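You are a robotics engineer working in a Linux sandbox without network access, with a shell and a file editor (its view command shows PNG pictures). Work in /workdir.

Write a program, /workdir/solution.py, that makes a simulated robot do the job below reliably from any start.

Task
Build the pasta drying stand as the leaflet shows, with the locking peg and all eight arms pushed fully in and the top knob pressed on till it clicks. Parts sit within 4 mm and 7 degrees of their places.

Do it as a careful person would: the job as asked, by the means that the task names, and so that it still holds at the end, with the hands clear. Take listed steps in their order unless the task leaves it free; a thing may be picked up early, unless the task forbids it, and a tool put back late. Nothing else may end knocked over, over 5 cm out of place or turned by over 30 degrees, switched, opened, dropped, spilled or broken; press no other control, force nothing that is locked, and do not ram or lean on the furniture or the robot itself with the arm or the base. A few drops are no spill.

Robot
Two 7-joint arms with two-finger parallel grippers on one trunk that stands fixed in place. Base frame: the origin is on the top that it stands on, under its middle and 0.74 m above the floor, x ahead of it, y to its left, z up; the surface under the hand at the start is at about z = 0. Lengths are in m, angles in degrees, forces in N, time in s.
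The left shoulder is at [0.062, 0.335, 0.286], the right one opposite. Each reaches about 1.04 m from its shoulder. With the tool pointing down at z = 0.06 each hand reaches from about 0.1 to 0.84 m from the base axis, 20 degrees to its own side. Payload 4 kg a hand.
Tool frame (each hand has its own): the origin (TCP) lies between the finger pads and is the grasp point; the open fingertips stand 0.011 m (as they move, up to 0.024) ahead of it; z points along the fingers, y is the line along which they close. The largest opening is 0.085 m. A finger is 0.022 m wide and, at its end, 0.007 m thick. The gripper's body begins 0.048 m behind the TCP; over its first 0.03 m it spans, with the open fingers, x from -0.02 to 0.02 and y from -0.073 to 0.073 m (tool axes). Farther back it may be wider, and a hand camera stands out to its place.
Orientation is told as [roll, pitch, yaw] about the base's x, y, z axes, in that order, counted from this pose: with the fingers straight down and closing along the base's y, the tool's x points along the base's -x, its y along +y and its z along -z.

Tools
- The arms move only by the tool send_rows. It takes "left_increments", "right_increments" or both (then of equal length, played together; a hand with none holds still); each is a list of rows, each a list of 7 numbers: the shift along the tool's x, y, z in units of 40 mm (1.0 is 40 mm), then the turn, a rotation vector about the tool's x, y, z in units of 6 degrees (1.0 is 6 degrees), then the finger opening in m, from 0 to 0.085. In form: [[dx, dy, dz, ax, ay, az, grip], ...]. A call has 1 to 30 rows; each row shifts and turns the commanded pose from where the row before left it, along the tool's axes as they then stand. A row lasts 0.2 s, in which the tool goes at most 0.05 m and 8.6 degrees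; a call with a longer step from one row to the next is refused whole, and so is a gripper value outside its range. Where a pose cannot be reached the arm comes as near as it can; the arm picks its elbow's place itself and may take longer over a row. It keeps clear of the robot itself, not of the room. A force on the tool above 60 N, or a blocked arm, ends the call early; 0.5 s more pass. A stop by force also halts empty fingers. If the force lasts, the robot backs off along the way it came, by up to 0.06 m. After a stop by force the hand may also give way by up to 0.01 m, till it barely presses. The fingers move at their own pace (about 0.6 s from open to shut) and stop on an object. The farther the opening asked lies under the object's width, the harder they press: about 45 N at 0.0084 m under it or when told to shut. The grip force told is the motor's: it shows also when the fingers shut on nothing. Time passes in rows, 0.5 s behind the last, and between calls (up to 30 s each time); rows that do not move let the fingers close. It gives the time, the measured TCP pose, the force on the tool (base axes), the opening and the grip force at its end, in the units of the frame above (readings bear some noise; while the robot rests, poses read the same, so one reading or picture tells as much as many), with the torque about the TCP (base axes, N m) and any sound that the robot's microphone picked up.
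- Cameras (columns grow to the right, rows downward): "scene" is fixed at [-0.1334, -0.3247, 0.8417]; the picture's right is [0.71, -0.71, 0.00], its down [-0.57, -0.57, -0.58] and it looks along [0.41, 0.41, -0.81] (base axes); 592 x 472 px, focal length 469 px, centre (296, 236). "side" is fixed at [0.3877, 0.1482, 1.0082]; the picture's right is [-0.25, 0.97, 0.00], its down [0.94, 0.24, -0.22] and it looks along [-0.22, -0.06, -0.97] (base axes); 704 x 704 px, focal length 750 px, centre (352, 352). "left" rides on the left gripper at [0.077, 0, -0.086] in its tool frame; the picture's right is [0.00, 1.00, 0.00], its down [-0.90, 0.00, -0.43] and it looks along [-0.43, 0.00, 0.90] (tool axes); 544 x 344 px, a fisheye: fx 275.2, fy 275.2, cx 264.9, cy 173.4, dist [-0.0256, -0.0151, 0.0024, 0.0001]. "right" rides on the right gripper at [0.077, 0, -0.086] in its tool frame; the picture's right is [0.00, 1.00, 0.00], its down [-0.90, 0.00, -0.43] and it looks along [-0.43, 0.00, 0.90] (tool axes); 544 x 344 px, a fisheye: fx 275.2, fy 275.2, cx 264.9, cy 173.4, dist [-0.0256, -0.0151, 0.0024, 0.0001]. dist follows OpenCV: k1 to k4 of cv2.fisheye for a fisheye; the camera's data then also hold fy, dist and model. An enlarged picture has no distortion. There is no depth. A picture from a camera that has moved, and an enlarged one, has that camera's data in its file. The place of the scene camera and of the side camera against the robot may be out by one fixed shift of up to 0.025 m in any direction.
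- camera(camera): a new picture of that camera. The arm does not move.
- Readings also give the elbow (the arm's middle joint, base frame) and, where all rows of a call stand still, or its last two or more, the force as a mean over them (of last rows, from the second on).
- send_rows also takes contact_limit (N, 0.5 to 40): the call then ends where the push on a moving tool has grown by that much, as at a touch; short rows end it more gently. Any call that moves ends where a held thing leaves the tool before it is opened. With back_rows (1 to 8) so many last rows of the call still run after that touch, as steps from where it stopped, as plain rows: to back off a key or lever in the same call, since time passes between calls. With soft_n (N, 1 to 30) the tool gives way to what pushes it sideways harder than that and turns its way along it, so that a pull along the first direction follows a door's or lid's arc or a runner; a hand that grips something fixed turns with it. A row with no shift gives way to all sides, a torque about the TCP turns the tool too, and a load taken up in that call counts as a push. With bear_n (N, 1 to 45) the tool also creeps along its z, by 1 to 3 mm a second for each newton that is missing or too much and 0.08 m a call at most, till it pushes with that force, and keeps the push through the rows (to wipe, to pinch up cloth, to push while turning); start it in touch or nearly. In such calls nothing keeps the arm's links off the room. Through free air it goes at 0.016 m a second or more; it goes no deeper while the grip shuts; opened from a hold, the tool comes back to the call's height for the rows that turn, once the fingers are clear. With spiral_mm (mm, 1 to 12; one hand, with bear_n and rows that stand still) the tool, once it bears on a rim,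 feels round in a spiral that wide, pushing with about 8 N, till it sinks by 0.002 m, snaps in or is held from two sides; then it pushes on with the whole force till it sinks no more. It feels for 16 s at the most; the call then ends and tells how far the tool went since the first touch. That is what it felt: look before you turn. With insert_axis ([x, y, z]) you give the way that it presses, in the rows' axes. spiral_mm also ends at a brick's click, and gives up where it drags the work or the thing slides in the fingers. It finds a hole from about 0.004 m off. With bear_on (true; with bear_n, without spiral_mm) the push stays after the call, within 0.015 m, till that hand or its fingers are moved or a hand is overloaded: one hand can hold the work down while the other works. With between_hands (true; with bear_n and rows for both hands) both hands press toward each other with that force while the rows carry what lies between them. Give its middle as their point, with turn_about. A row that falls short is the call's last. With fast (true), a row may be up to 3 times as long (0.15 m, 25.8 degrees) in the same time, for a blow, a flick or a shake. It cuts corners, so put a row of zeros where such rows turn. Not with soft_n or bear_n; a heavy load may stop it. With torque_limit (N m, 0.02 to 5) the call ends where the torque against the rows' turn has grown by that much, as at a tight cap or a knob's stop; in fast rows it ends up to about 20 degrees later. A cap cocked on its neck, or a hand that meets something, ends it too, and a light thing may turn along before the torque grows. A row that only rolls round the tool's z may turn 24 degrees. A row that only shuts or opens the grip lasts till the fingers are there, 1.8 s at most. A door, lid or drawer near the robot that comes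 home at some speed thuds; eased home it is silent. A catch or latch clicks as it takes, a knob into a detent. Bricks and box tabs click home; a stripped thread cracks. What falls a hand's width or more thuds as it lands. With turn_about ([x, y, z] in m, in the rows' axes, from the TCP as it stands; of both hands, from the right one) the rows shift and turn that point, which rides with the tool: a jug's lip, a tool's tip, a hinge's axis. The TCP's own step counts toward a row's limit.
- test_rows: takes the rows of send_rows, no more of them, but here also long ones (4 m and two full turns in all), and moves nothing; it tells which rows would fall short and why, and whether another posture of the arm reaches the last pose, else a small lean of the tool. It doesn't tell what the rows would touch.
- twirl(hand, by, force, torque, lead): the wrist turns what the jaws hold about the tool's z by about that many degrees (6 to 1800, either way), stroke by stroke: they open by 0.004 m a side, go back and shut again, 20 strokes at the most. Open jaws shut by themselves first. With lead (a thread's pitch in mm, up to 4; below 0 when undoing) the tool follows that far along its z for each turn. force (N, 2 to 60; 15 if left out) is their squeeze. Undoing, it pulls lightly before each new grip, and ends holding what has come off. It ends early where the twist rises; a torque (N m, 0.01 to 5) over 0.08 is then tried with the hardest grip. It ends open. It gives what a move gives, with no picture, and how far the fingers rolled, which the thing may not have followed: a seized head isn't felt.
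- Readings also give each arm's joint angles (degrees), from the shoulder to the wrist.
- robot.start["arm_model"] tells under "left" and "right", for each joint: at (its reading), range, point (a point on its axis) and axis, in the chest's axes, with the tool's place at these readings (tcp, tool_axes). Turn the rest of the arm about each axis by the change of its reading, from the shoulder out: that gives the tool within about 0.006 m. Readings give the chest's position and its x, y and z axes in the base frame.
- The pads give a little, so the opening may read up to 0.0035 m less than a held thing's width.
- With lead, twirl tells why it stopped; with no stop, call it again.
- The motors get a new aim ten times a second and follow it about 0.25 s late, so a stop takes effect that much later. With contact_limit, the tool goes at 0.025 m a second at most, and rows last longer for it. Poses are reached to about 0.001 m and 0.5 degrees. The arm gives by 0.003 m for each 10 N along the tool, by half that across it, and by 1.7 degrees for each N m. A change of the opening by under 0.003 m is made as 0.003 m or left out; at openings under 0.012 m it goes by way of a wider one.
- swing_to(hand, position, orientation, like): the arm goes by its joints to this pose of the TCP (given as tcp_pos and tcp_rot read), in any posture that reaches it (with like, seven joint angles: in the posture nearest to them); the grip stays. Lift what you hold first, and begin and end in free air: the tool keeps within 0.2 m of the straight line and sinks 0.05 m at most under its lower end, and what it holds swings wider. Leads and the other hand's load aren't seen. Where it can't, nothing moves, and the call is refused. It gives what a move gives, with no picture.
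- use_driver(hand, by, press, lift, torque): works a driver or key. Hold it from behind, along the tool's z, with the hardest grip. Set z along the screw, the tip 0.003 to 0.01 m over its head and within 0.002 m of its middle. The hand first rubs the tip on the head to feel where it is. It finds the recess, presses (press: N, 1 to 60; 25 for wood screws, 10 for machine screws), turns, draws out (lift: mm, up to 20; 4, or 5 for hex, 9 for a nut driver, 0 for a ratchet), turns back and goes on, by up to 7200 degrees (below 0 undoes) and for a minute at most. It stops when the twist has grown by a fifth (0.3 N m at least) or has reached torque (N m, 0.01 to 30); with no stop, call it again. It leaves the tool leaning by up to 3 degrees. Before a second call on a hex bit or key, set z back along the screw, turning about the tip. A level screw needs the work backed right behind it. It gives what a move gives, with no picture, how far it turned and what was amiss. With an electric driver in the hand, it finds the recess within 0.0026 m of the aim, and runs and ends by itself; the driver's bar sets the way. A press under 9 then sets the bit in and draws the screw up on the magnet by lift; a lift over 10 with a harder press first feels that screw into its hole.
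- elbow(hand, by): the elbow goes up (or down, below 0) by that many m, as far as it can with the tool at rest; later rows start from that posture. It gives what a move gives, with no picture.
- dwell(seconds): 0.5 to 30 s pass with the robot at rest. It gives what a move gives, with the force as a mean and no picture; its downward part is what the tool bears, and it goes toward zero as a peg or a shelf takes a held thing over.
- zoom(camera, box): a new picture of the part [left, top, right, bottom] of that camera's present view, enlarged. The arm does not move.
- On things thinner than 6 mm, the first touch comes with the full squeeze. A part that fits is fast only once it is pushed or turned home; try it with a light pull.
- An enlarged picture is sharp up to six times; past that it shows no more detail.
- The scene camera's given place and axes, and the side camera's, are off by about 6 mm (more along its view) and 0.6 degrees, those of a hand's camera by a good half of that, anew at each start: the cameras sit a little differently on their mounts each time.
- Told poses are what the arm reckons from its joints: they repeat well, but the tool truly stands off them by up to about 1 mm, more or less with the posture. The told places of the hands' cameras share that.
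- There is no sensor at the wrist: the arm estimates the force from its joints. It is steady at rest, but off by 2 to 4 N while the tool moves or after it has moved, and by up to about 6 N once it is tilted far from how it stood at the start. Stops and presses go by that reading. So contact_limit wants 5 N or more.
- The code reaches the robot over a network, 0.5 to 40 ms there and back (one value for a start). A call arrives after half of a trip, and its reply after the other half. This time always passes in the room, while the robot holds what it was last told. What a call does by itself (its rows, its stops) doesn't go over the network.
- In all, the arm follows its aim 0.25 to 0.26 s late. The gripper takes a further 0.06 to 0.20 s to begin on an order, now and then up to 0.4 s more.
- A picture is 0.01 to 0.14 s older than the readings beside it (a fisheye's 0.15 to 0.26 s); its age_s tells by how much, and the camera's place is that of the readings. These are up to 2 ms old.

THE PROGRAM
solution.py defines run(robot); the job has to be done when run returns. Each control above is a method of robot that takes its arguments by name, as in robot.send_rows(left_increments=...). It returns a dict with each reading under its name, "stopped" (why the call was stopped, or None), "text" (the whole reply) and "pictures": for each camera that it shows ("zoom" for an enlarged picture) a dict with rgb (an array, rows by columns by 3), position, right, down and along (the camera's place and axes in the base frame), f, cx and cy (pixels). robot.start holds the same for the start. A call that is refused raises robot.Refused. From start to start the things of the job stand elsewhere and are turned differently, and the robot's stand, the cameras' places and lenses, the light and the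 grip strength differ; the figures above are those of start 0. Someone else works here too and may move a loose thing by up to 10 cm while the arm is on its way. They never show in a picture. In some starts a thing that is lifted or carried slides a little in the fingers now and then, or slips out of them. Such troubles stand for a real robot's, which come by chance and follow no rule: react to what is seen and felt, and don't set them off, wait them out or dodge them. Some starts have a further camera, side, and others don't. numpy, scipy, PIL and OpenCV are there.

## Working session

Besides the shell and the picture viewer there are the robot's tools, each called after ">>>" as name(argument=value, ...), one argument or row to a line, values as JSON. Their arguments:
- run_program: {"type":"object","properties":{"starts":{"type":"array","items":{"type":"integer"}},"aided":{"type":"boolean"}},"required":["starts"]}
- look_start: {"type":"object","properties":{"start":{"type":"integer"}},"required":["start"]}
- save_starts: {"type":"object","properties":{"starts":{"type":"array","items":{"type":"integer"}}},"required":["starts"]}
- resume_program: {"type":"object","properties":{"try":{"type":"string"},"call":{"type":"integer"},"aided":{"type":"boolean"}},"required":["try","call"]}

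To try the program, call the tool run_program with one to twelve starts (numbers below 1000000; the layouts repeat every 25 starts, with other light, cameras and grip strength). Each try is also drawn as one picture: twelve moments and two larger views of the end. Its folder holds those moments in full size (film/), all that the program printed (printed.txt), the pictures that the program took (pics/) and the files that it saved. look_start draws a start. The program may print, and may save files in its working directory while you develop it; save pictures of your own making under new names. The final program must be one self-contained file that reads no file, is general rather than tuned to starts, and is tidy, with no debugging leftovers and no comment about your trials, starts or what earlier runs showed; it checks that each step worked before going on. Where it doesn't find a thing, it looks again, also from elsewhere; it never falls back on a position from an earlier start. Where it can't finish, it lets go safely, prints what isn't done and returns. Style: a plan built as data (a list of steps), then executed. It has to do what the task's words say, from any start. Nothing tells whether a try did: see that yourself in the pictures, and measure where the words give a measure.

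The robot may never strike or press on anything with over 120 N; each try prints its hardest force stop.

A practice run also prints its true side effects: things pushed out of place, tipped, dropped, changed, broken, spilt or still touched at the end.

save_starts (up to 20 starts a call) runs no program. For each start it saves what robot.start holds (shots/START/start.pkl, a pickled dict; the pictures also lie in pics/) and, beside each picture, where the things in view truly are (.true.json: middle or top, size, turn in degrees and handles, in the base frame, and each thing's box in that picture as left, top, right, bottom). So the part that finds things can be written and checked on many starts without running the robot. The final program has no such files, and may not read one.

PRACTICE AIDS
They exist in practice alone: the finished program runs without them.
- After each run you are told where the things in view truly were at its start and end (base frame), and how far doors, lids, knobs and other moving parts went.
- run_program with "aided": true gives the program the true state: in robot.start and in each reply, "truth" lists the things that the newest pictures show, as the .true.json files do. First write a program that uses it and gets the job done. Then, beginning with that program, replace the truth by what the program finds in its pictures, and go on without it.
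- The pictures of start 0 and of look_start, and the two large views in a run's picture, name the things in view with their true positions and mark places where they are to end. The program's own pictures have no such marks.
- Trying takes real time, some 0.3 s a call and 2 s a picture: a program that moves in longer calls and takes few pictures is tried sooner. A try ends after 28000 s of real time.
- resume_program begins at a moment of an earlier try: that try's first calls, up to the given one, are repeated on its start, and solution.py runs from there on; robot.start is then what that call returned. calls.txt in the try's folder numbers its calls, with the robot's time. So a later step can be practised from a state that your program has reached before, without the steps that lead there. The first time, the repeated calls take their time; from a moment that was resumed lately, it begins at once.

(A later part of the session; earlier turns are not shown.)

```bash
cd /workdir && cat src/i_plan.py && cat src/c_z_parts.py
```

```text
# ---------------------------------------------------------------- choosing how to take a part

LIFT, HOVER, LET_GO, ABOVE, STROKES = 0.035, 0.014, 0.0025, 0.31, (0.07, 0.04)
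BLOCKED, REGRASP = 100.0, 3.0


def nearest_alike(kind, pose, like):
    """Of the poses in which a part looks the same as at `pose`, the one turned most nearly as `like` is."""
    pose = max((pose @ turned for turned in kind.alike), key=lambda pose: np.sum(pose[:3, :3] * like[:3, :3]))
    return pose @ turn("z", heading(inverse(pose) @ like)) if kind.round else pose


@functools.lru_cache(maxsize=None)
def ways_to_hold(kind, spares):
    """Each grip and hold in which the part is clear of the open hand, with what speaks against it."""
    ranked = [(0.2 * rank, grip) for rank, grip in enumerate(kind.grips)] + [(2, grip) for grip in kind.spares * spares]
    return [(rank + cost, grip, hold) for rank, grip in ranked for hold, cost in grip.holds()
            if kind.shape.boxes.at(hold).gap(jaws(grip.opening) + WRIST) > 0.002]


def openness(spot, boxes):
    """How far it is from the vertical through a spot on the table to the nearest of the boxes."""
    return Boxes.spanning((-1, 1, -1, 1, 0, 300)).at(shift(*spot[:2])).gap(boxes, 0.2)


def detour(arm, pose, hand, obstacles):
    """What speaks against a pose for the sake of the way from there to above the stand."""
    wanted = min(0.005, arm.room(pose, hand, obstacles) - 0.0005)
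    for rank, path in enumerate(climbs(pose, ABOVE, 0.03)):
        if all(arm.room(stop, hand, obstacles) > wanted for stop in path):
            return 0.4 * min(rank, 1)
    return BLOCKED


@dataclass(eq=False)
class Place:
    """A part's pose, the boxes that stand round it, and the shift by which the part leaves it."""

    kind: Kind
    pose: np.ndarray
    around: Boxes
    way_out: np.ndarray = field(default_factory=lambda: shift(z=LIFT))


@dataclass(order=True)
class Choice:
    """A grasp with the tool's pose at a place, and all that speaks against it."""

    cost: float
    grasp: Grasp = field(default=None, compare=False)
    tool: np.ndarray = field(default=None, compare=False)


class Planner(Scout):
    """Weighs the arms, parts and grips against each other."""

    def __init__(self, robot):
        super().__init__(robot)
        self.tried = []

    def seat(self, step):
        """Where the step's part is to be: on its host as that stands, or as it will stand."""
        host = self.stand[step.host].pose if step.host in self.stand else self.seat(STEPS[step.host])
        return host @ step.seat

    def by_then(self, step, *without):
        """The boxes that will stand on the table when the step's turn has come."""
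        earlier = itertools.takewhile(lambda other: other is not step, STEPS.values())
        earlier = [other for other in earlier if other.name not in self.stand]
        gone = [thing for thing in self.things if not thing.step and any(thing.kind is other.kind for other in earlier)]
        return sum((other.kind.shape.boxes.at(self.seat(other)) for other in earlier), self.boxes(*gone, *without))

    def place_of(self, step, *without):
        seat = self.seat(step)
        return Place(step.kind, seat, self.by_then(step, *without), frame(seat[:3, 2] * (step.depth * MM + HOVER)))

    def working_at(self, place, grasp, bound=BLOCKED):
        """The best tool pose for a grasp on a part at a place, with its cost, if that lies under the bound."""
        arm, grip, best = grasp.arm, grasp.grip, Choice(BLOCKED)
        obstacles = place.around + self.surroundings(arm)
        loaded = jaws(grip.width * MM) + (place.kind.shape.boxes.at(grasp.hold) if grip.width else Boxes())
        for tool in sorted((place.pose @ turned @ inverse(grasp.hold) for turned in place.kind.alike), key=tilt):
            cost, room, aside = (tilt(tool) / 40) ** 2, 0.01, place.way_out @ tool
            if cost >= min(bound, best.cost) or tilt(tool) > 100:
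                break
            for pose, opening in ((tool, grip.opening), (tool, grip.width * MM), (aside, grip.width * MM),
                                  (backed(tool), grip.opening), (backed(tool, BEFORE / 2), grip.opening)):
                room = min(room, arm.room(pose, jaws(opening), obstacles))
                if room < 0.0015:
                    break
            else:
                cost += (arm.strain(tool) + arm.strain(aside)) / 2 + (1 - room / 0.01) ** 2
                for pose, hand in ((backed(tool), jaws(grip.opening)), (aside, loaded)):
                    cost += detour(arm, pose, hand, obstacles) if cost < min(bound, best.cost) else BLOCKED
                best = min(best, Choice(cost, grasp, tool))
        return best

    def ways_at(self, place, spares=False):
        """Every grasp that works at a place, the best first; those already tried in vain rank lower."""
        ways = []
        for arm, (against, grip, hold) in itertools.product(self.arms, ways_to_hold(place.kind, spares)):
            way = self.working_at(place, Grasp(arm, grip, hold))
            way.cost += against + 0.15 * arm.parked
            way.cost += sum(0.7 if grasp.hold is hold else 0.3 for grasp in self.tried if grasp.arm is arm)
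            ways += [way] if way.grasp else []
        return sorted(ways)

    def joined(self, ways, place, bound=BLOCKED):
        """Of the ways that work at one place, the best that also works at another, with both tool poses."""
        best = Choice(bound), None
        for way in ways:
            there = self.working_at(place, way.grasp, best[0].cost - way.cost)
            if there.grasp:
                there.cost += way.cost + np.linalg.norm(there.tool[:3, 3] - way.tool[:3, 3])
                best = (there, way.tool) if there < best[0] else best
        return best

    def with_furniture(self, boxes):
        """The boxes and all that stands fixed on the table."""
        return sum((arm.column for arm in self.arms), self.fixtures + boxes)

    def spots(self, thing, others):
        """Poses of the thing, at rest in all ways on the most open spots of the table."""
        others, shape, spots = self.with_furniture(others), thing.kind.shape, []
        ys = self.stand["base"].pose[1, 3] + np.arange(-0.48, 0.2, 0.03)
        grid = itertools.product(np.arange(0.2, 0.52, 0.03), ys)
        for spot in sorted(grid, key=lambda spot: -openness(spot, others)):
            if len(spots) < 6 and all(np.hypot(*np.subtract(spot, other)) > 0.08 for other in spots):
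                spots.append(spot)
        poses = [standing(*spot, yaw) @ rest for spot in spots for rest in thing.kind.rests
                 for yaw in range(0, 90 if rest[2, 2] > 0.9 else 360, 45)]
        return [pose for pose in poses if shape.boxes.at(pose).gap(others) > 0.015]

    def plan(self, step):
        """A part for the step, how to take it, if at all, and a pose to set it down at first if that serves better."""
        loose = [thing for thing in self.things if thing.kind is step.kind and not thing.step]
        things = [thing for thing in loose if thing.meant is step] or [thing for thing in loose if not thing.meant]
        things.sort(key=lambda thing: np.linalg.norm(thing.middle - self.seat(step)[:3, 3]))
        if not things:
            raise Trouble(f"no {step.kind.name} is left")
        onward = [way for way in self.ways_at(self.place_of(step, things[0]))
                  if not step.level or way.grasp.shows((0, 0, -HOVER))]
        if not onward:
            raise Trouble(f"no hand can get at the place of the {step.name}")
        best, taken, stopover = Choice(BLOCKED), things[0], None
        for thing in things:
            direct, _ = self.joined(onward, Place(step.kind, thing.pose, self.by_then(step, thing)), best.cost)
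            best, taken = (direct, thing) if direct.grasp else (best, taken)
        for thing in things[:2] if best.cost > REGRASP + 2 else []:
            now, then = self.boxes(thing), self.by_then(step, thing)
            takes = self.ways_at(Place(step.kind, thing.pose, now), spares=True)
            for pose in self.spots(thing, now + then) if takes else []:
                second, _ = self.joined(onward, Place(step.kind, pose, then), best.cost - REGRASP - takes[0].cost)
                first, tool = self.joined(takes, Place(step.kind, shift(z=LET_GO) @ pose, now),
                                          (best.cost - REGRASP - second.cost) * bool(second.grasp))
                if first.grasp:
                    best, taken, stopover = Choice(first.cost + second.cost + REGRASP, first.grasp, tool), thing, pose
        taken.meant = step
        return taken, best, stopover

    def strokes(self, thing):
        """The free level shifts of a thing: first those after which it can be taken, and by how open they end."""
        others = self.with_furniture(self.boxes(thing))
        yaw = heading(thing.pose if abs(thing.pose[2, 2]) > 0.7 else thing.pose @ turn("y", 90))
        strokes = [turn("z", yaw + more)[:3, 0] * length for more in range(0, 360, 30) for length in STROKES]
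        least = min(0, thing.boxes.at(up(3)).gap(others)) - 0.002
        strokes = [stroke for stroke in strokes if thing.boxes.at(frame(stroke / 3) @ up(3)).gap(others) > least
                   and thing.boxes.at(frame(stroke) @ up(3)).gap(others) > least]
        return sorted(strokes, key=lambda stroke: (
            not self.ways_at(Place(thing.kind, frame(0.8 * stroke) @ thing.pose, self.boxes(thing)), spares=True),
            -openness(thing.middle + stroke, others)))

    def ways_to_rake(self, thing):
        """Arms with poses that put the shut fingertips behind the thing, and the strokes that then push it out."""
        fingers, boxes, around = jaws(0.0), thing.boxes, self.boxes(thing)
        heights = [max(0, boxes.lowest()) + 0.003] + [0.027] * int(boxes.corners()[..., 2].max() > 0.033)
        for stroke, aside, height, pitch, yaw, roll in itertools.product(
                self.strokes(thing), (0, -7, 7), heights, (0, 20, 40, 60), range(0, 360, 30), (0, 90, 180, 270)):
            tool = pointing_down(thing.middle + aside * MM * np.cross(unit(stroke), (0, 0, 1)), yaw, pitch)
            tool = backed(tool @ turn("z", roll), fingertip(0))
            tool = shift(z=height - fingers[[0, 3]].at(tool).lowest()) @ tool
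            behind = (frame(-unit(stroke) * distance) @ tool for distance in np.arange(0.014, 0.14, 0.005))
            tool = next((pose for pose in behind if fingers.at(pose).gap(boxes) > 0.004), tool)
            if fingers.at(backed(tool, BEFORE / 2)).gap(boxes) < 0.002:
                continue
            poses = [frame(stroke * share) @ pose for share in (0, 1, 0.5) for pose in (tool, backed(tool))]
            for arm in self.arms:
                if all(arm.room(pose, fingers, around + self.surroundings(arm)) > 0.001 for pose in poses):
                    yield arm, tool, stroke


# ---------------------------------------------------------------- the parts
# A part's z runs up from the end that goes in first; x is square to its faces.

GREEN, WHITE, BEECH, WALNUT, RED, BLUE = range(6)


def up(height):
    return shift(z=height * MM)


def sideways(yaw, distance, height):
    """A frame whose z points outward, level, at a distance from the axis (mm)."""
    return turn("z", yaw) @ shift(distance * MM, 0, height * MM) @ turn("y", 90)


def lying(height, middle, roll=0, slope=0):
    """A part on its side, its axis at a height (mm) and its point at `middle` (mm) over the origin."""
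    return up(height) @ turn("y", 90 - slope) @ up(-middle) @ turn("z", roll)


def turns(count):
    return [turn("z", 360 * k / count) for k in range(count)]


@dataclass
class Grip:
    """The pads close round the point at `height` on the axis, with the grasp point `back` behind it.

    The part is `width` thick there and the fingers open by `spare` more (all mm). A lean of 0 comes
    from the part's top, one of 90 from its side; the first lean is the best, and a deep grip is better
    than one with the fingertips. A roll of 90 makes the fingers close along the axis.
    """

    height: float
    back: float
    width: float
    spare: float
    leans: tuple
    yaws: tuple = (0,)
    rolls: tuple = (0,)

    @property
    def opening(self):
        return (self.width + self.spare) * MM

    def holds(self):
        """Each way to take this grip, as the part's pose in the tool's frame, with what speaks against it."""
        return [(inverse(turn("z", yaw) @ up(self.height) @ turn("y", lean) @ DOWN @ up(-self.back) @ turn("z", roll)),
                 min(abs(lean - self.leans[0]) / 60, 1.5) + 0.4 * (self.back > 20))
                for lean, yaw, roll in itertools.product(self.leans, self.yaws, self.rolls)]


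def tip_grips(heights, width):
    """Grips on a lying rod in which the lower corners of the fingertips reach just below its axis."""
    return tuple(Grip(height, 24.3 + 11 * np.tan(slant) - 4.2 / np.cos(slant), width, 9,
                      (90 - np.degrees(slant), 90 + np.degrees(slant)))
                 for slant in np.radians((45, 30, 15, 5, 55)) for height in heights)


@dataclass(eq=False)
class Kind:
    """A sort of thing: its shape, its ways to rest on the table, its grips and the turns that leave it alike.

    The `spares` are grips that only serve to get it out of an awkward place, and the `shove` puts the
    shut fingers against its outer end.
    """

    name: str
    shape: Shape
    rests: list = field(default_factory=lambda: [np.eye(4)])
    grips: tuple = ()
    spares: tuple = ()
    alike: list = field(default_factory=lambda: turns(1))
    shove: Grip = None

    @property
    def round(self):
        return len(self.alike) > 8

    def propped(self):
        """The ways in which it may come to lie on something low, or leaning against that."""
        leaning = [turn("y", degrees) @ rest for rest in self.rests for degrees in (-24, -16, -8, 8, 16, 24)]
        return ([up(height) @ rest for rest in self.rests for height in (14.4, 24)]
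                + [shift(z=-self.shape.boxes.at(pose).lowest()) @ pose for pose in leaning])

    def at_rest(self, pose):
        """The pose, or one that lies plainly on the table if that is nearly the same."""
        plain = [levelled(pose @ inverse(rest)) @ rest for rest in self.rests]
        boxes, corners = self.shape.boxes, self.shape.boxes.at(pose).corners()
        return next((near for near in plain if np.abs(boxes.at(near).corners() - corners).max() < 0.004), pose)

    def look_alikes(self, pose):
        """The poses that cannot be told from this one from afar, where the part is as small and plump as a ball."""
        poses = [turned @ rest for rest in self.rests for turned in turns(1 if abs(rest[2, 2]) > 0.5 else 18)]
        middle = self.shape.middle
        poses = [frame(carry(pose, middle) - carry(other, middle)) @ other for other in poses]
        return poses if self.shape.radius < 0.03 else []


CUP = shift(-0.052, -0.040)
UPRIGHT = (0, -15, 15, -30, 30, -45, 45)
ASLANT = (45, -45, 60, -60, 75, 90, 135)
ACROSS = (90, 80, 100, 70, 110, 60, 120, 50)
ANY_LEAN = (*range(90, 271, 15), *range(-75, 90, 15))

BASE = Kind("marble base", Shape(
    Block((150, 150, 21), WHITE, up(3), bevel=3), Block((18, 18, 44), WHITE, up(24), bevel=0.8),
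    Turned([(9.3, 24), (9.3, 47), (8.3, 48)], BEECH, CUP), Mouth(10.8, CUP @ up(48)), Mouth(8.6, sideways(0, 9, 53))))
WAND = Kind(
    "noodle wand", Shape(Turned([(5, 0), (5, 79)], BEECH), Turned([(7.2, 79), (7.2, 109), (5.6, 112)], BLUE)),
    [lying(5.9, 56, slope=1.6)],
    (Grip(96, 10, 14.4, 18, UPRIGHT), *tip_grips([88], 14.4)), tip_grips((20, 40, 60), 10), turns(24))
CROSS_HOLES = [Mouth(9.4, sideways(yaw, 19, 29)) for yaw in (0, 180)]
TALL_POST = Kind(
    "tall post", Shape(Block((38, 38, 125), BEECH), Block((16, 16, 48), BEECH, up(125)), *CROSS_HOLES),
    [np.eye(4), lying(19, 80), lying(19, 80, roll=90)],
    (Grip(149, 6, 16, 20, UPRIGHT, (0, 90)), Grip(85, 14, 38, 20, ASLANT, (0, 90))),
    tuple(Grip(height, 20, 38, 10, ANY_LEAN, (0, 90)) for height in (45, 75, 105)), turns(2))
SHORT_POST = Kind(
    "short post", Shape(Block((34, 34, 46), BEECH), Block((16, 16, 27), BEECH, up(46) @ turn("z", 45)),
                        Turned([(5, 73), (5, 84.8), (3.8, 86)], BEECH)),
    [np.eye(4), lying(17, 35)],
    (Grip(34, 12, 34, 18, UPRIGHT), Grip(28, 15, 34, 18, ASLANT)), (Grip(28, 20, 34, 10, ANY_LEAN),), turns(4))
HUB = Kind(
    "hub", Shape(Block((58, 58, 28), WALNUT), Mouth(17, up(28), square=True), Mouth(17, DOWN, square=True),
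                 *(Mouth(11, sideways(yaw, 29, 14)) for yaw in (0, 90, 180, 270))),
    [np.eye(4), lying(29, 14)],
    (Grip(18, 10, 58, 20, UPRIGHT), Grip(16, 10, 58, 10, UPRIGHT + ASLANT)), (Grip(18, 16, 58, 8, ANY_LEAN),),
    turns(4) + [pose @ up(28) @ DOWN for pose in turns(4)])
KNOB = Kind(
    "top knob", Shape(Turned([(14.2, 0), (14.2, 20), (6, 28)], RED)),
    [np.eye(4), lying(14.2, 12)],
    (Grip(13, 14, 28.4, 18, (0,)), Grip(13, 18, 28.4, 12, UPRIGHT + ASLANT)),
    (Grip(12, 20, 28.4, 9, ANY_LEAN), Grip(14, 19, 28, 10, (90,), rolls=(90, -90))),
    turns(24), Grip(28, 24.5, 0, 0, (0,)))
ARM = Kind(
    "drying arm", Shape(Turned([(3.5, 0), (5, 1.6), (5, 129)], BEECH),
                        Turned([(5, 129), (7.2, 132.6), (7.2, 138), (4.3, 141)], RED)),
    [lying(6.1, 70.5, slope=0.9)],
    tuple(Grip(height, back, 10, 9, ACROSS) for height, back in ((67, 18), (67, 20), (62, 20), (67, 22), (58, 22))),
    tip_grips((20, 45, 70, 90, 112), 10),
    turns(24), Grip(152, 12, 0, 0, (90, -90)))
PEG = Kind(
    "locking peg", Shape(Turned([(2.7, 0), (4, 1.5), (4, 24)], WALNUT), Turned([(4.9, 24), (4.9, 92)], WALNUT),
                         Turned([(4.9, 92), (8.4, 96), (8.4, 102.2), (6.4, 104)], WALNUT)),
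    [lying(6.2, 52, slope=2.5)],
    tuple(Grip(56, back, 9.6, 9, ACROSS) for back in (16, 20, 22)), tip_grips((42, 60, 76), 9.6),
    turns(24), Grip(115, 12, 0, 0, (90, -90)))
WAND_BLOCK = Kind("wand's block", Shape(Block((48, 48, 30), WALNUT)))
RACK = Kind("rack", Shape(
    Block((86, 290, 6), WALNUT), *(Block((8, 290, 10), WALNUT, shift(x, 0, 0.006)) for x in (-0.025, 0.025))))
LEAFLET = Kind("leaflet", Shape(Block((3, 420, 297), WHITE, shift(-0.063) @ turn("y", 25))))

# What stands on the table besides the base, in the order in which it is sought. Things that
# stand together at first form a group, each with its pose in it.
GROUPS = [
    [(LEAFLET, np.eye(4))],
    [(RACK, np.eye(4)), (PEG, shift(y=-0.128) @ turn("z", 180) @ lying(20.5, 52)),
     *((ARM, shift(y=0.032 * k - 0.096) @ turn("z", 180) @ lying(20.5, 70.5)) for k in range(8))],
    [(WAND_BLOCK, np.eye(4)), (WAND, up(6))],
    *([(kind, np.eye(4))] for kind in (TALL_POST, KNOB, SHORT_POST, HUB, HUB))]


# ---------------------------------------------------------------- the plan

@dataclass(eq=False)
class Step:
    """Fits a part of a kind at `seat` on the part of an earlier step, by pushing it `depth` mm along its axis."""

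    name: str
    kind: Kind
    host: str
    seat: np.ndarray
    depth: float
    clicks: bool = False

    @property
    def level(self):
        return abs(self.seat[2, 2]) < 0.5


STEPS = {step.name: step for step in [
    Step("wand", WAND, "base", CUP @ up(24), 24),
    Step("tall post", TALL_POST, "base", up(24), 44),
    Step("locking peg", PEG, "tall post", sideways(0, -4.7, 29), 23.7),
    Step("lower hub", HUB, "tall post", up(125), 48),
    *(Step(f"lower arm {k + 1}", ARM, "lower hub", sideways(90 * k, 10.6, 14), 18.4) for k in range(4)),
    Step("short post", SHORT_POST, "tall post", up(153), 20),
    Step("upper hub", HUB, "short post", up(46) @ turn("z", 45), 27),
    *(Step(f"upper arm {k + 1}", ARM, "upper hub", sideways(90 * k, 10.6, 14), 18.4) for k in range(4)),
    Step("top knob", KNOB, "short post", up(74), 12, clicks=True)]}
```

```bash
cd /workdir && cat src/j_build.py && cat src/f_arm.py
```

```text
# ---------------------------------------------------------------- taking parts and putting them down

TOUCH = 8.0


class Handler(Planner):
    """Takes things up and sets them down."""

    def fetch(self, step):
        """Takes up a part for the step, by way of a better spot on the table if need be."""
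        for _ in range(4):
            thing, choice, stopover = self.plan(step)
            if not choice.grasp:
                self.rake(thing)
                continue
            self.pick_up(thing, choice)
            if stopover is None:
                return
            self.set_down(stopover)
        raise Trouble(f"the {step.kind.name} cannot be taken the right way")

    def make_room(self, step):
        """Moves the step's part aside now if the growing stand would put it out of reach."""
        thing, choice, stopover = self.plan(step)
        if stopover is not None:
            self.pick_up(thing, choice)
            self.set_down(stopover)

    def rake(self, thing):
        """Pushes a thing that the fingers cannot get round toward a more open place."""
        for arm, tool, stroke in itertools.islice(self.ways_to_rake(thing), 12):
            with contextlib.suppress(Trouble):
                self.prepare(arm, 0.0)
                self.travel(arm, backed(tool))
                break
        else:
            raise Trouble(f"there is no way to get at the {thing.kind.name}")
        thing.lost, thing.rested = True, thing.pose
        self.push(arm, tool)
        self.push(arm, frame(stroke) @ arm.pose)
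        self.move(arm, straight(arm.pose, backed(arm.pose), 0.01))
        self.relocate(thing)

    def push(self, arm, goal):
        """Goes gently toward the goal, till it is reached or something stops the tool."""
        self.move(arm, straight(arm.pose, goal, 0.002) + [goal], contact_limit=TOUCH)

    def pick_up(self, thing, choice):
        arm = choice.grasp.arm
        self.take(thing, choice.grasp, choice.tool)
        lift = shift(z=LIFT if thing.boxes.at(shift(z=LIFT)).gap(self.boxes()) > 0 else 2 * LIFT)
        self.move(arm, straight(arm.pose, lift @ arm.pose, 0.005))

    def take(self, thing, grasp, tool):
        """Closes the fingers on a thing, after a last look from just before it."""
        arm, grip = grasp.arm, grasp.grip
        self.tried.append(grasp)
        thing.rested = thing.pose
        self.prepare(arm, grip.opening)
        self.travel(arm, backed(tool))
        if not self.refine(thing, self.close_up(arm, thing), loosely(thing, 3, 4, 0.4)):
            thing.lost = True
            raise Trouble(f"the {thing.kind.name} is not where it was")
        thing.pose = nearest_alike(thing.kind, thing.pose, tool @ grasp.hold)
        tool = self.off_the_table(thing.pose @ inverse(grasp.hold), grip)
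        self.steer(arm, backed(tool), backed(tool, 0.035), stages=1)
        self.move(arm, straight(arm.pose, tool, 0.005) + [tool], contact_limit=TOUCH + 4)
        if apart(arm.pose, tool)[0] < 0.004:
            self.open(arm, 0.0)
        if abs(arm.read("opening") / MM - grip.width + 0.5) > 3.5:
            thing.lost = True
            self.draw_back(arm, grip)
            raise Trouble(f"the fingers missed the {thing.kind.name}")
        hold = inverse(arm.pose) @ thing.pose
        self.held = Grasp(arm, grip, frame(hold[:3, 3] * (1, 0, 1), grasp.hold[:3, :3]), thing)

    @staticmethod
    def off_the_table(tool, grip):
        lowest = min(jaws(opening).at(tool).lowest() for opening in (grip.width * MM, grip.opening))
        return shift(z=max(0, 0.0012 - lowest)) @ tool

    def inspect_hold(self):
        """Measures how the part now lies in the fingers, in which it may have slid and turned."""
        arm, thing = self.held.arm, self.held.thing
        views = self.close_up(arm, thing)
        for end in (2 * thing.kind.shape.middle, (0, 0, 0)):
            views += self.zoom(arm, carry(thing.pose, end), 0.02 if thing.kind.round else 0.03)
        pads = arm.pose @ shift(z=self.held.grip.back * MM)
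        priors = [spread((slide, 0.6, slide), (0.5, 1.3 * slide, 0.7), thing.pose, pads) for slide in (1, 3, 8)]
        if not self.refine(thing, views, *priors):
            raise Trouble(f"the {thing.kind.name} is not seen in the fingers")
        self.held.hold = inverse(arm.pose) @ thing.pose

    def way_down(self, pose):
        """How to lay the held thing down at a pose; the fingertips may keep it a little off the table."""
        return self.working_at(Place(self.held.thing.kind, shift(z=3 * LET_GO) @ pose, self.boxes()), self.held)

    def set_down(self, pose):
        """Leaves the held thing at rest at a pose."""
        arm, thing, way = self.held.arm, self.held.thing, self.way_down(pose)
        if not way.grasp:
            raise Trouble(f"the {thing.kind.name} cannot be set down")
        self.travel(arm, shift(z=LIFT) @ way.tool)
        with contextlib.suppress(Trouble):
            self.inspect_hold()
        pose = nearest_alike(thing.kind, pose, thing.pose)
        tool = self.off_the_table(pose @ inverse(self.held.hold), self.held.grip)
        self.move(arm, straight(arm.pose, shift(z=0.02) @ tool, 0.01))
        self.move(arm, straight(arm.pose, tool, 0.003) + [tool], contact_limit=TOUCH)
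        thing.pose = pose
        self.release()

    def put_aside(self):
        """Sets the held thing, if there is one, down wherever that goes best."""
        if self.held:
            spots = self.spots(self.held.thing, self.boxes())
            if not spots:
                raise Trouble(f"there is no free spot for the {self.held.thing.kind.name}")
            self.set_down(min(spots, key=self.way_down))

    def release(self):
        arm, grip, self.held = self.held.arm, self.held.grip, None
        self.draw_back(arm, grip)

    def draw_back(self, arm, grip):
        self.open(arm, grip.opening)
        self.move(arm, straight(arm.pose, backed(arm.pose), 0.01))


# ---------------------------------------------------------------- fitting

ENTRY, HOME, OVERSHOOT, PLAY, DROOP, TWIST = 0.007, 0.0015, 0.002, 0.007, 2.2, 12
NUDGES = [(0, 0), (0, 0), (-1.5, 0), (1.5, 0), (0, 1.5), (0, -1.5)]
CLICK_FORCES = (15, 25, 35, 45)


class Builder(Handler):
    """Fits the parts and checks that they are home."""

    def settle(self):
        """Puts the stand's parts back on the heights that their fits give them."""
        base = self.stand["base"]
        self.shift_stand(levelled(base.pose) @ inverse(base.pose))
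        for thing in self.stand.values():
            if thing.step and not thing.kind.round:
                seat = self.seat(thing.step)
                thing.pose = seat @ levelled(inverse(seat) @ thing.pose)

    def shift_stand(self, motion):
        for thing in self.stand.values():
            thing.pose = motion @ thing.pose

    def mouth(self, step):
        return carry(self.seat(step), (0, 0, step.depth * MM))

    def sight(self, arm, step):
        """Measures the stand, and then the step's host, from where the arm is; tells whether it saw the stand."""
        self.settle()
        parts = [thing for thing in self.stand.values() if not thing.kind.round]
        whole = Thing(Kind("stand", together(parts)), parts[0].pose)
        pose, _, support = measure(self.close_up(arm, whole), whole.kind.shape, whole.pose, loosely(whole, 3, 2),
                                   self.cover(*parts))
        if support > FAINT:
            self.shift_stand(pose @ inverse(whole.pose))
            host = self.stand[step.host]
            if step.name not in self.stand or step.level:
                self.refine(host, self.zoom(arm, self.mouth(step), 0.06 if step.level else 0.04), loosely(host, 1, 1))
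        return support > FAINT

    def find_stand(self):
        """Follows the stand to where it has been moved."""
        parts = list(self.stand.values())
        whole, before = Thing(Kind("stand", together(parts)), parts[0].pose), parts[0].pose
        for thing in parts:
            self.things.remove(thing)
        try:
            self.relocate(whole)
            self.shift_stand(whole.pose @ inverse(before))
        finally:
            self.things = parts + self.things

    def aim(self, step, out, nudge=(0, 0)):
        """The tool's pose with the held part a distance out of its seat."""
        seat = self.seat(step) @ shift(nudge[0] * MM, nudge[1] * MM, out)
        return nearest_alike(step.kind, seat, self.held.thing.pose) @ inverse(self.held.hold)

    def offset(self, step, thing):
        """Where the part's end is, from its seat; the last figure tells how far it stands out."""
        return carry(inverse(self.seat(step)), nearest_alike(step.kind, thing.pose, self.seat(step))[:3, 3])

    def bring(self, step):
        """Carries the held part near to its place, and measures that place on the way."""
        arm = self.held.arm
        for yaw in (0, 0, 40, -40):
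            tool = self.working_at(self.place_of(step), self.held).tool
            if tool is None:
                raise Trouble(f"the {step.kind.name} cannot be fitted as it is held")
            self.approach(self.stand[step.host], self.mouth(step), [turn("z", yaw) @ tool], all_round(0, 25), arm=arm)
            if self.sight(arm, step):
                return self.travel(arm, backed(self.aim(step, step.depth * MM + HOVER), 0.025))
            self.find_stand()
        raise Trouble("the stand is not seen from the loaded hand")

    def line_up(self, step, nudge):
        """Sets the held part's end just before its place; a rod's hole is seen once more between the fingers."""
        arm, host, depth = self.held.arm, self.stand[step.host], step.depth * MM
        self.inspect_hold()
        if step.level and not self.held.shows((0, 0, 0)):
            raise Trouble(f"the {step.kind.name} has slid too far in the fingers")
        self.steer(arm, arm.pose, self.aim(step, depth + HOVER), stages=2)
        if step.level:
            prior = spread((1, 1, 0.4), 0.2, host.pose, self.seat(step) @ shift(z=depth))
            self.refine(host, self.zoom(arm, self.mouth(step), 0.02), prior)
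        self.steer(arm, self.aim(step, depth + HOVER, nudge), self.aim(step, depth + 0.002, nudge), stages=2)

    def sunk(self, step):
        """How deep the held part is in its place.

        The stand gives way to a rod, so there the camera has to tell: the mouth is the darkest spot along it.
        """
        arm, pose = self.held.arm, self.held.thing.pose
        depth = step.depth * MM - self.offset(step, self.held.thing)[2]
        for view in self.zoom(arm, self.mouth(step), 0.025) if step.level else []:
            axis, lengths = pose[:3, 2], depth + np.arange(0.004, -0.011, -0.00025)
            ridge = pose[:3, 3] + 0.0045 * unit(np.cross(axis, np.cross(view.eye - pose[:3, 3], axis)))
            brightness = view.tones_at(ridge + np.outer(lengths, axis))[:, 2]
            dark = lengths[brightness < brightness.min() + 0.2]
            depth = min(depth, (dark[0] if step.kind is ARM else dark[-1]) + 0.0012)
        return depth

    def insert(self, step):
        """Gets the held part's end into its place, and tries again after a new look where it does not go in."""
        arm, depth = self.held.arm, step.depth * MM
        for nudge in NUDGES:
            self.bring(step)
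            self.line_up(step, nudge)
            self.push(arm, self.aim(step, depth - ENTRY, nudge))
            if self.sunk(step) > 0.7 * ENTRY:
                return
            self.move(arm, straight(arm.pose, self.aim(step, depth + HOVER, nudge), 0.002))
        raise Trouble(f"the {step.kind.name} does not go in")

    def left_out(self, step):
        """How far the held part still stands out of its seat."""
        return step.depth * MM - self.sunk(step) if step.kind is ARM else self.offset(step, self.held.thing)[2]

    def wriggle(self, step, out):
        """Turns a tight rod to and fro while it leans on the stand, which would tip before a firm push."""
        arm, seat, tool = self.held.arm, self.seat(step), self.aim(step, min(-OVERSHOOT, out - PLAY))
        ends = [seat @ turn("z", degrees) @ inverse(seat) @ tool for degrees in (-TWIST, TWIST)]
        ends = [end for end in ends if arm.room(end, jaws(self.held.grip.width * MM), self.obstacles(arm)) > 0.002]
        stops = [arm.pose, tool, *(stop for end in ends * 6 for stop in (end, tool)), self.aim(step, -OVERSHOOT)]
        self.move(arm, [pose for start, goal in zip(stops, stops[1:]) for pose in straight(start, goal, 0.003, 5)])

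    def drive_home(self, step):
        """Pushes the held part all the way in and lets go, but never while that tips the stand.

        A rod also takes its host back to the middle of its play.
        """
        arm, thing, host = self.held.arm, self.held.thing, self.stand[step.host]
        if step.level:
            host.pose = host.pose @ turn("z", wrap(heading(self.stand["base"].pose) - heading(host.pose), 45))
        self.readings.pop("heard", None)
        self.push(arm, self.aim(step, -OVERSHOOT))
        out, before = self.left_out(step), np.inf
        while step.level and HOME < out < before - 0.0004:
            self.wriggle(step, out)
            out, before = self.left_out(step), out
        if step.kind is ARM and out > 0.003:
            self.move(arm, straight(arm.pose, self.aim(step, out - OVERSHOOT), 0.001))
        self.note_fitted(step, thing, out)
        self.release()

    def note_fitted(self, step, thing, out):
        self.stand[step.name], thing.step, thing.lost = thing, step, False
        thing.pose = self.seat(step) @ shift(z=max(0, out))

    def unfit(self, step):
        self.stand.pop(step.name).step = None

    def look_over(self, step, arm=None):
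        """How far the fitted part stands out of its seat, as seen by the given arm or from beside the part."""
        thing = self.stand[step.name]
        out, outward = self.offset(step, thing)[2], heading(self.seat(step) @ turn("y", 90))
        for yaws in (None, (90, -90), (45, -45, 0))[arm is None:]:
            if yaws:
                focus = carry(thing.pose, thing.kind.shape.middle * 1.4)
                arm = self.approach(thing, focus, [pointing_down((0, 0, 0), outward + yaw) for yaw in yaws])
            if self.sight(arm, step):
                mouth = self.seat(step) @ up(step.depth / 2)
                thing.pose = mouth @ turn("y", DROOP * step.level) @ up(-step.depth / 2)
                prior = spread((0.5, 0.5, 6), 1.5, thing.pose, mouth) if step.level else spread((1, 1, 1.5), 1)
                as_left = [thing.pose @ shift(z=out)] * int(out > HOME)
                if self.refine(thing, self.close_up(arm, thing), prior, or_at=as_left):
                    return self.offset(step, thing)[2]
        self.unfit(step)
        thing.lost = True
        raise Trouble(f"the {step.name} is not in its place")

    @property
    def clicked(self):
        return any(sound in self.readings.get("heard", "") for sound in ("snap", "click"))

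    def run_up(self, step):
        """From where the fingers start to press a part, as a shift; they come from below to lift a drooping rod."""
        distance = max(0, self.offset(step, self.stand[step.name])[2]) + 0.005
        return shift(z=-min(0.008, 0.7 * distance) * step.level) @ frame(self.seat(step)[:3, 2] * distance)

    def way_to_press(self, step):
        thing, grip = self.stand[step.name], step.kind.shove
        place = Place(step.kind, self.seat(step), self.boxes(thing), self.run_up(step))
        return min(self.working_at(place, Grasp(arm, grip, hold)) for arm in self.arms for hold, _ in grip.holds())

    def press(self, step):
        """Pushes a fitted part home with the shut fingers on its outer end."""
        way = self.way_to_press(step)
        if not way.grasp:
            raise Trouble(f"the fingers cannot get at the end of the {step.name}")
        arm, ready = way.grasp.arm, self.run_up(step) @ way.tool
        self.prepare(arm, 0.0)
        self.travel(arm, backed(ready, 0.03))
        self.steer(arm, backed(ready, 0.03), ready, stages=2)
        self.push(arm, frame(self.seat(step)[:3, 2] * -OVERSHOOT) @ way.tool)
        for force in CLICK_FORCES if step.clicks else ():
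            if not self.clicked:
                self.move(arm, [arm.pose] * 10, bear_n=force)
        self.stand[step.name].pose = self.seat(step)
        self.move(arm, straight(arm.pose, ready, 0.002) + straight(ready, backed(ready), 0.01))

    def mount(self, step):
        """Fetches a part and puts it in; gives the arm that did. One that slips at its place may have dropped in."""
        self.fetch(step)
        arm, thing = self.held.arm, self.held.thing
        try:
            self.insert(step)
            self.drive_home(step)
        except Slip:
            *aside, out = self.offset(step, thing)
            if np.hypot(*aside) < 0.005 and (out < step.depth * MM or not step.level):
                self.note_fitted(step, thing, out * step.level)
            raise
        return arm

    def fit(self, step):
        """Brings a step about, from whatever state an earlier attempt has left."""
        out = self.look_over(step, None if step.name in self.stand else self.mount(step))
        for _ in range(2):
            if (step.clicks and not self.clicked) or (step.level and out > HOME and self.way_to_press(step).grasp):
                self.press(step)
                out = self.look_over(step)
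        if out > 2 * HOME and not step.kind.shove:
            self.unfit(step)
        if out > 2 * HOME or (step.clicks and not self.clicked):
            raise Trouble(f"the {step.name} is not fully home")

    def park(self):
        for arm in sorted(self.arms, key=lambda arm: arm.parked):
            self.go(arm, PARKED[arm.name])
            self.open(arm, WIDE)

    def lower_and_let_go(self):
        """Lowers what is held, right where it is, till it touches something."""
        if self.held:
            arm, drop = self.held.arm, self.held.thing.boxes.lowest()
            self.push(arm, shift(z=-drop) @ arm.pose)
            self.release()

    def withdraw(self):
        """Leaves the work as it is, with the hands empty and clear of it."""
        for action in (self.put_aside, self.lower_and_let_go, self.park, self.rise):
            with contextlib.suppress(Trouble, Slip, self.robot.Refused):
                if not all(arm.parked for arm in self.arms):
                    action()


# ---------------------------------------------------------------- the job

ATTEMPTS = 6
PLAN = [
    ("raise the hands", Builder.rise),
    ("find the base", Builder.find_base),
    *((f"calibrate the {name} camera", Builder.calibrate, name) for name in HANDS),
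    ("find the parts", Builder.find_parts),
    *((f"keep the {name} within reach", Builder.make_room, STEPS[name])
      for name in ("top knob", "upper hub", "short post", "lower hub")),
    *((f"fit the {step.name}", Builder.fit, step) for step in STEPS.values()),
    *((f"check the {step.name}", Builder.fit, step) for step in STEPS.values() if step.level),
    ("take the hands away", Builder.park)]


def carry_out(builder, task, action, *arguments):
    """Tries a task till it is done, setting right between the attempts what went wrong; tells whether it is."""
    builder.tried = []
    for _ in range(ATTEMPTS):
        try:
            builder.put_aside()
            for thing in builder.things:
                if thing.lost:
                    builder.relocate(thing)
            action(builder, *arguments)
            return True
        except (Trouble, Slip, builder.robot.Refused) as trouble:
            print(f"{task}: {trouble}")
    return False


def run(robot):
    builder = Builder(robot)
    for done, task in enumerate(PLAN):
        if not carry_out(builder, *task):
            builder.withdraw()
            print("not done: " + "; ".join(name for name, *_ in PLAN[done:]))
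            return
    print("the stand is built")


# ---------------------------------------------------------------- one arm

WIDE, HIGH, OUT_OF_REACH = 0.085, 0.36, -1.0
PARKED = {"left": pointing_down((0.25, 0.52, HIGH), -90), "right": pointing_down((0.28, -0.45, HIGH), 90)}


def straight(start, goal, step=0.03, degrees=7.0):
    """Evenly spaced poses from after the start up to the goal."""
    twist = to_twist(inverse(start) @ goal)
    distance, angle = apart(start, goal)
    count = max(1, int(np.ceil(max(distance / step, angle / degrees))))
    return [start @ from_twist(twist * k / count) for k in range(1, count + 1)]


def rows_along(start, poses, opening):
    twists = [to_twist(inverse(a) @ b) for a, b in zip([start] + poses, poses)]
    return [[*(twist[:3] / 0.04).tolist(), *(np.degrees(twist[3:]) / 6).tolist(), opening] for twist in twists]


class Arm:
    """Moves one hand and takes pictures with its camera."""

    def __init__(self, robot, name, readings):
        self.robot, self.name, self.readings = robot, name, readings
        chest = frame(robot.start["chest position"], np.array(robot.start["chest axes"]).T)
        self.chain = Chain(robot.start["arm_model"][name], chest)
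        self.opening = WIDE
        picture = robot.start["pictures"][name]
        axes = Rotation.from_matrix(np.c_[picture["right"], picture["down"], picture["along"]]).as_matrix()
        self.mount = inverse(self.pose) @ frame(picture["position"], axes)
        self.lens = View(picture, self.mount, Boxes())
        x, y, _ = self.chain.points[0] / MM
        self.column = Boxes.spanning((x - 48, x + 48, y - 50, y + 50, 0, 335))

    def read(self, what):
        return self.readings[f"{self.name}_{what}"]

    @property
    def pose(self):
        angles = Rotation.from_euler("xyz", self.read("tcp_rot"), degrees=True)
        return frame(self.read("tcp_pos"), angles.as_matrix()) @ DOWN

    @property
    def posture(self):
        return np.array(self.read("joint angles"), float)

    def links(self, posture):
        """The upper arm and the forearm."""
        _, points, _ = self.chain.forward(posture)
        return Boxes.beam(points[1], points[3], 0.05) + Boxes.beam(points[3], points[5], 0.045)

    @property
    def twisted(self):
        """Whether the elbow has wandered far from its place on top."""
        return abs(self.posture[2]) > 40

    @property
    def parked(self):
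        return apart(self.pose, PARKED[self.name])[0] < 0.02

    def outline(self, pose=None):
        """The whole arm, as it stands or at a pose."""
        posture = self.posture if pose is None else self.chain.solve(pose)
        return (jaws(WIDE) + WRIST).at(self.pose if pose is None else pose) + self.links(posture) + self.column

    def room(self, pose, hand, obstacles, margin=3):
        """The clearance at a pose, with more asked for the arm than for the hand."""
        posture = self.chain.solve(pose)
        if self.chain.margin(posture) < margin:
            return OUT_OF_REACH
        hand, wrist, links = hand.at(pose), WRIST.at(pose), self.links(posture)
        return min(hand.gap(obstacles), (wrist + links).gap(obstacles) - 0.006,
                   (hand + wrist).gap(self.column + links[:1]) - 0.012)

    def strain(self, pose):
        """What speaks against a pose for the joints' sake."""
        posture = self.chain.solve(pose)
        return max(0, 22 - self.chain.margin(posture)) / 8 + max(0, abs(posture[6]) - 160) / 25

    def follow(self, poses, **options):
        """Goes through the poses; tells why the robot stopped, if it did."""
        rows = rows_along(self.pose, poses, self.opening)
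        for first in range(0, len(rows), 30):
            reply = self.robot.send_rows(**{f"{self.name}_increments": rows[first:first + 30]}, **options)
            self.readings.update(reply)
            if reply["stopped"]:
                return reply["stopped"]
        return None

    def swing(self, goal):
        """Goes to a pose high above the table by the joints, and so gets the elbow back on top."""
        posture = self.chain.solve(goal)
        if self.chain.margin(posture) < 3:
            return
        angles = Rotation.from_matrix((goal @ DOWN)[:3, :3]).as_euler("xyz", degrees=True)
        with contextlib.suppress(self.robot.Refused):
            self.readings.update(self.robot.swing_to(
                hand=self.name, position=goal[:3, 3].tolist(), orientation=angles.tolist(),
                like=np.clip(posture, -170, 170).tolist()))

    def sweep(self, start, goal, step):
        """Poses along which the joints turn evenly, so that the wrist never winds up."""
        first, last = self.chain.solve(start), self.chain.solve(goal)
        if first is None or last is None:
            return None
        first[6] = self.posture[6] + wrap(first[6] - self.posture[6])
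        change = np.abs(last - first)
        count = int(max(change.max() / 7, (change[0] + change[6]) / 7, apart(start, goal)[0] / step)) + 1
        between = [self.chain.forward(first + (last - first) * k / count)[0] for k in range(1, count)]
        stops = [start, *between, goal]
        return [pose for a, b in zip(stops, stops[1:]) for pose in straight(a, b, 1.3 * step, 8)]
```

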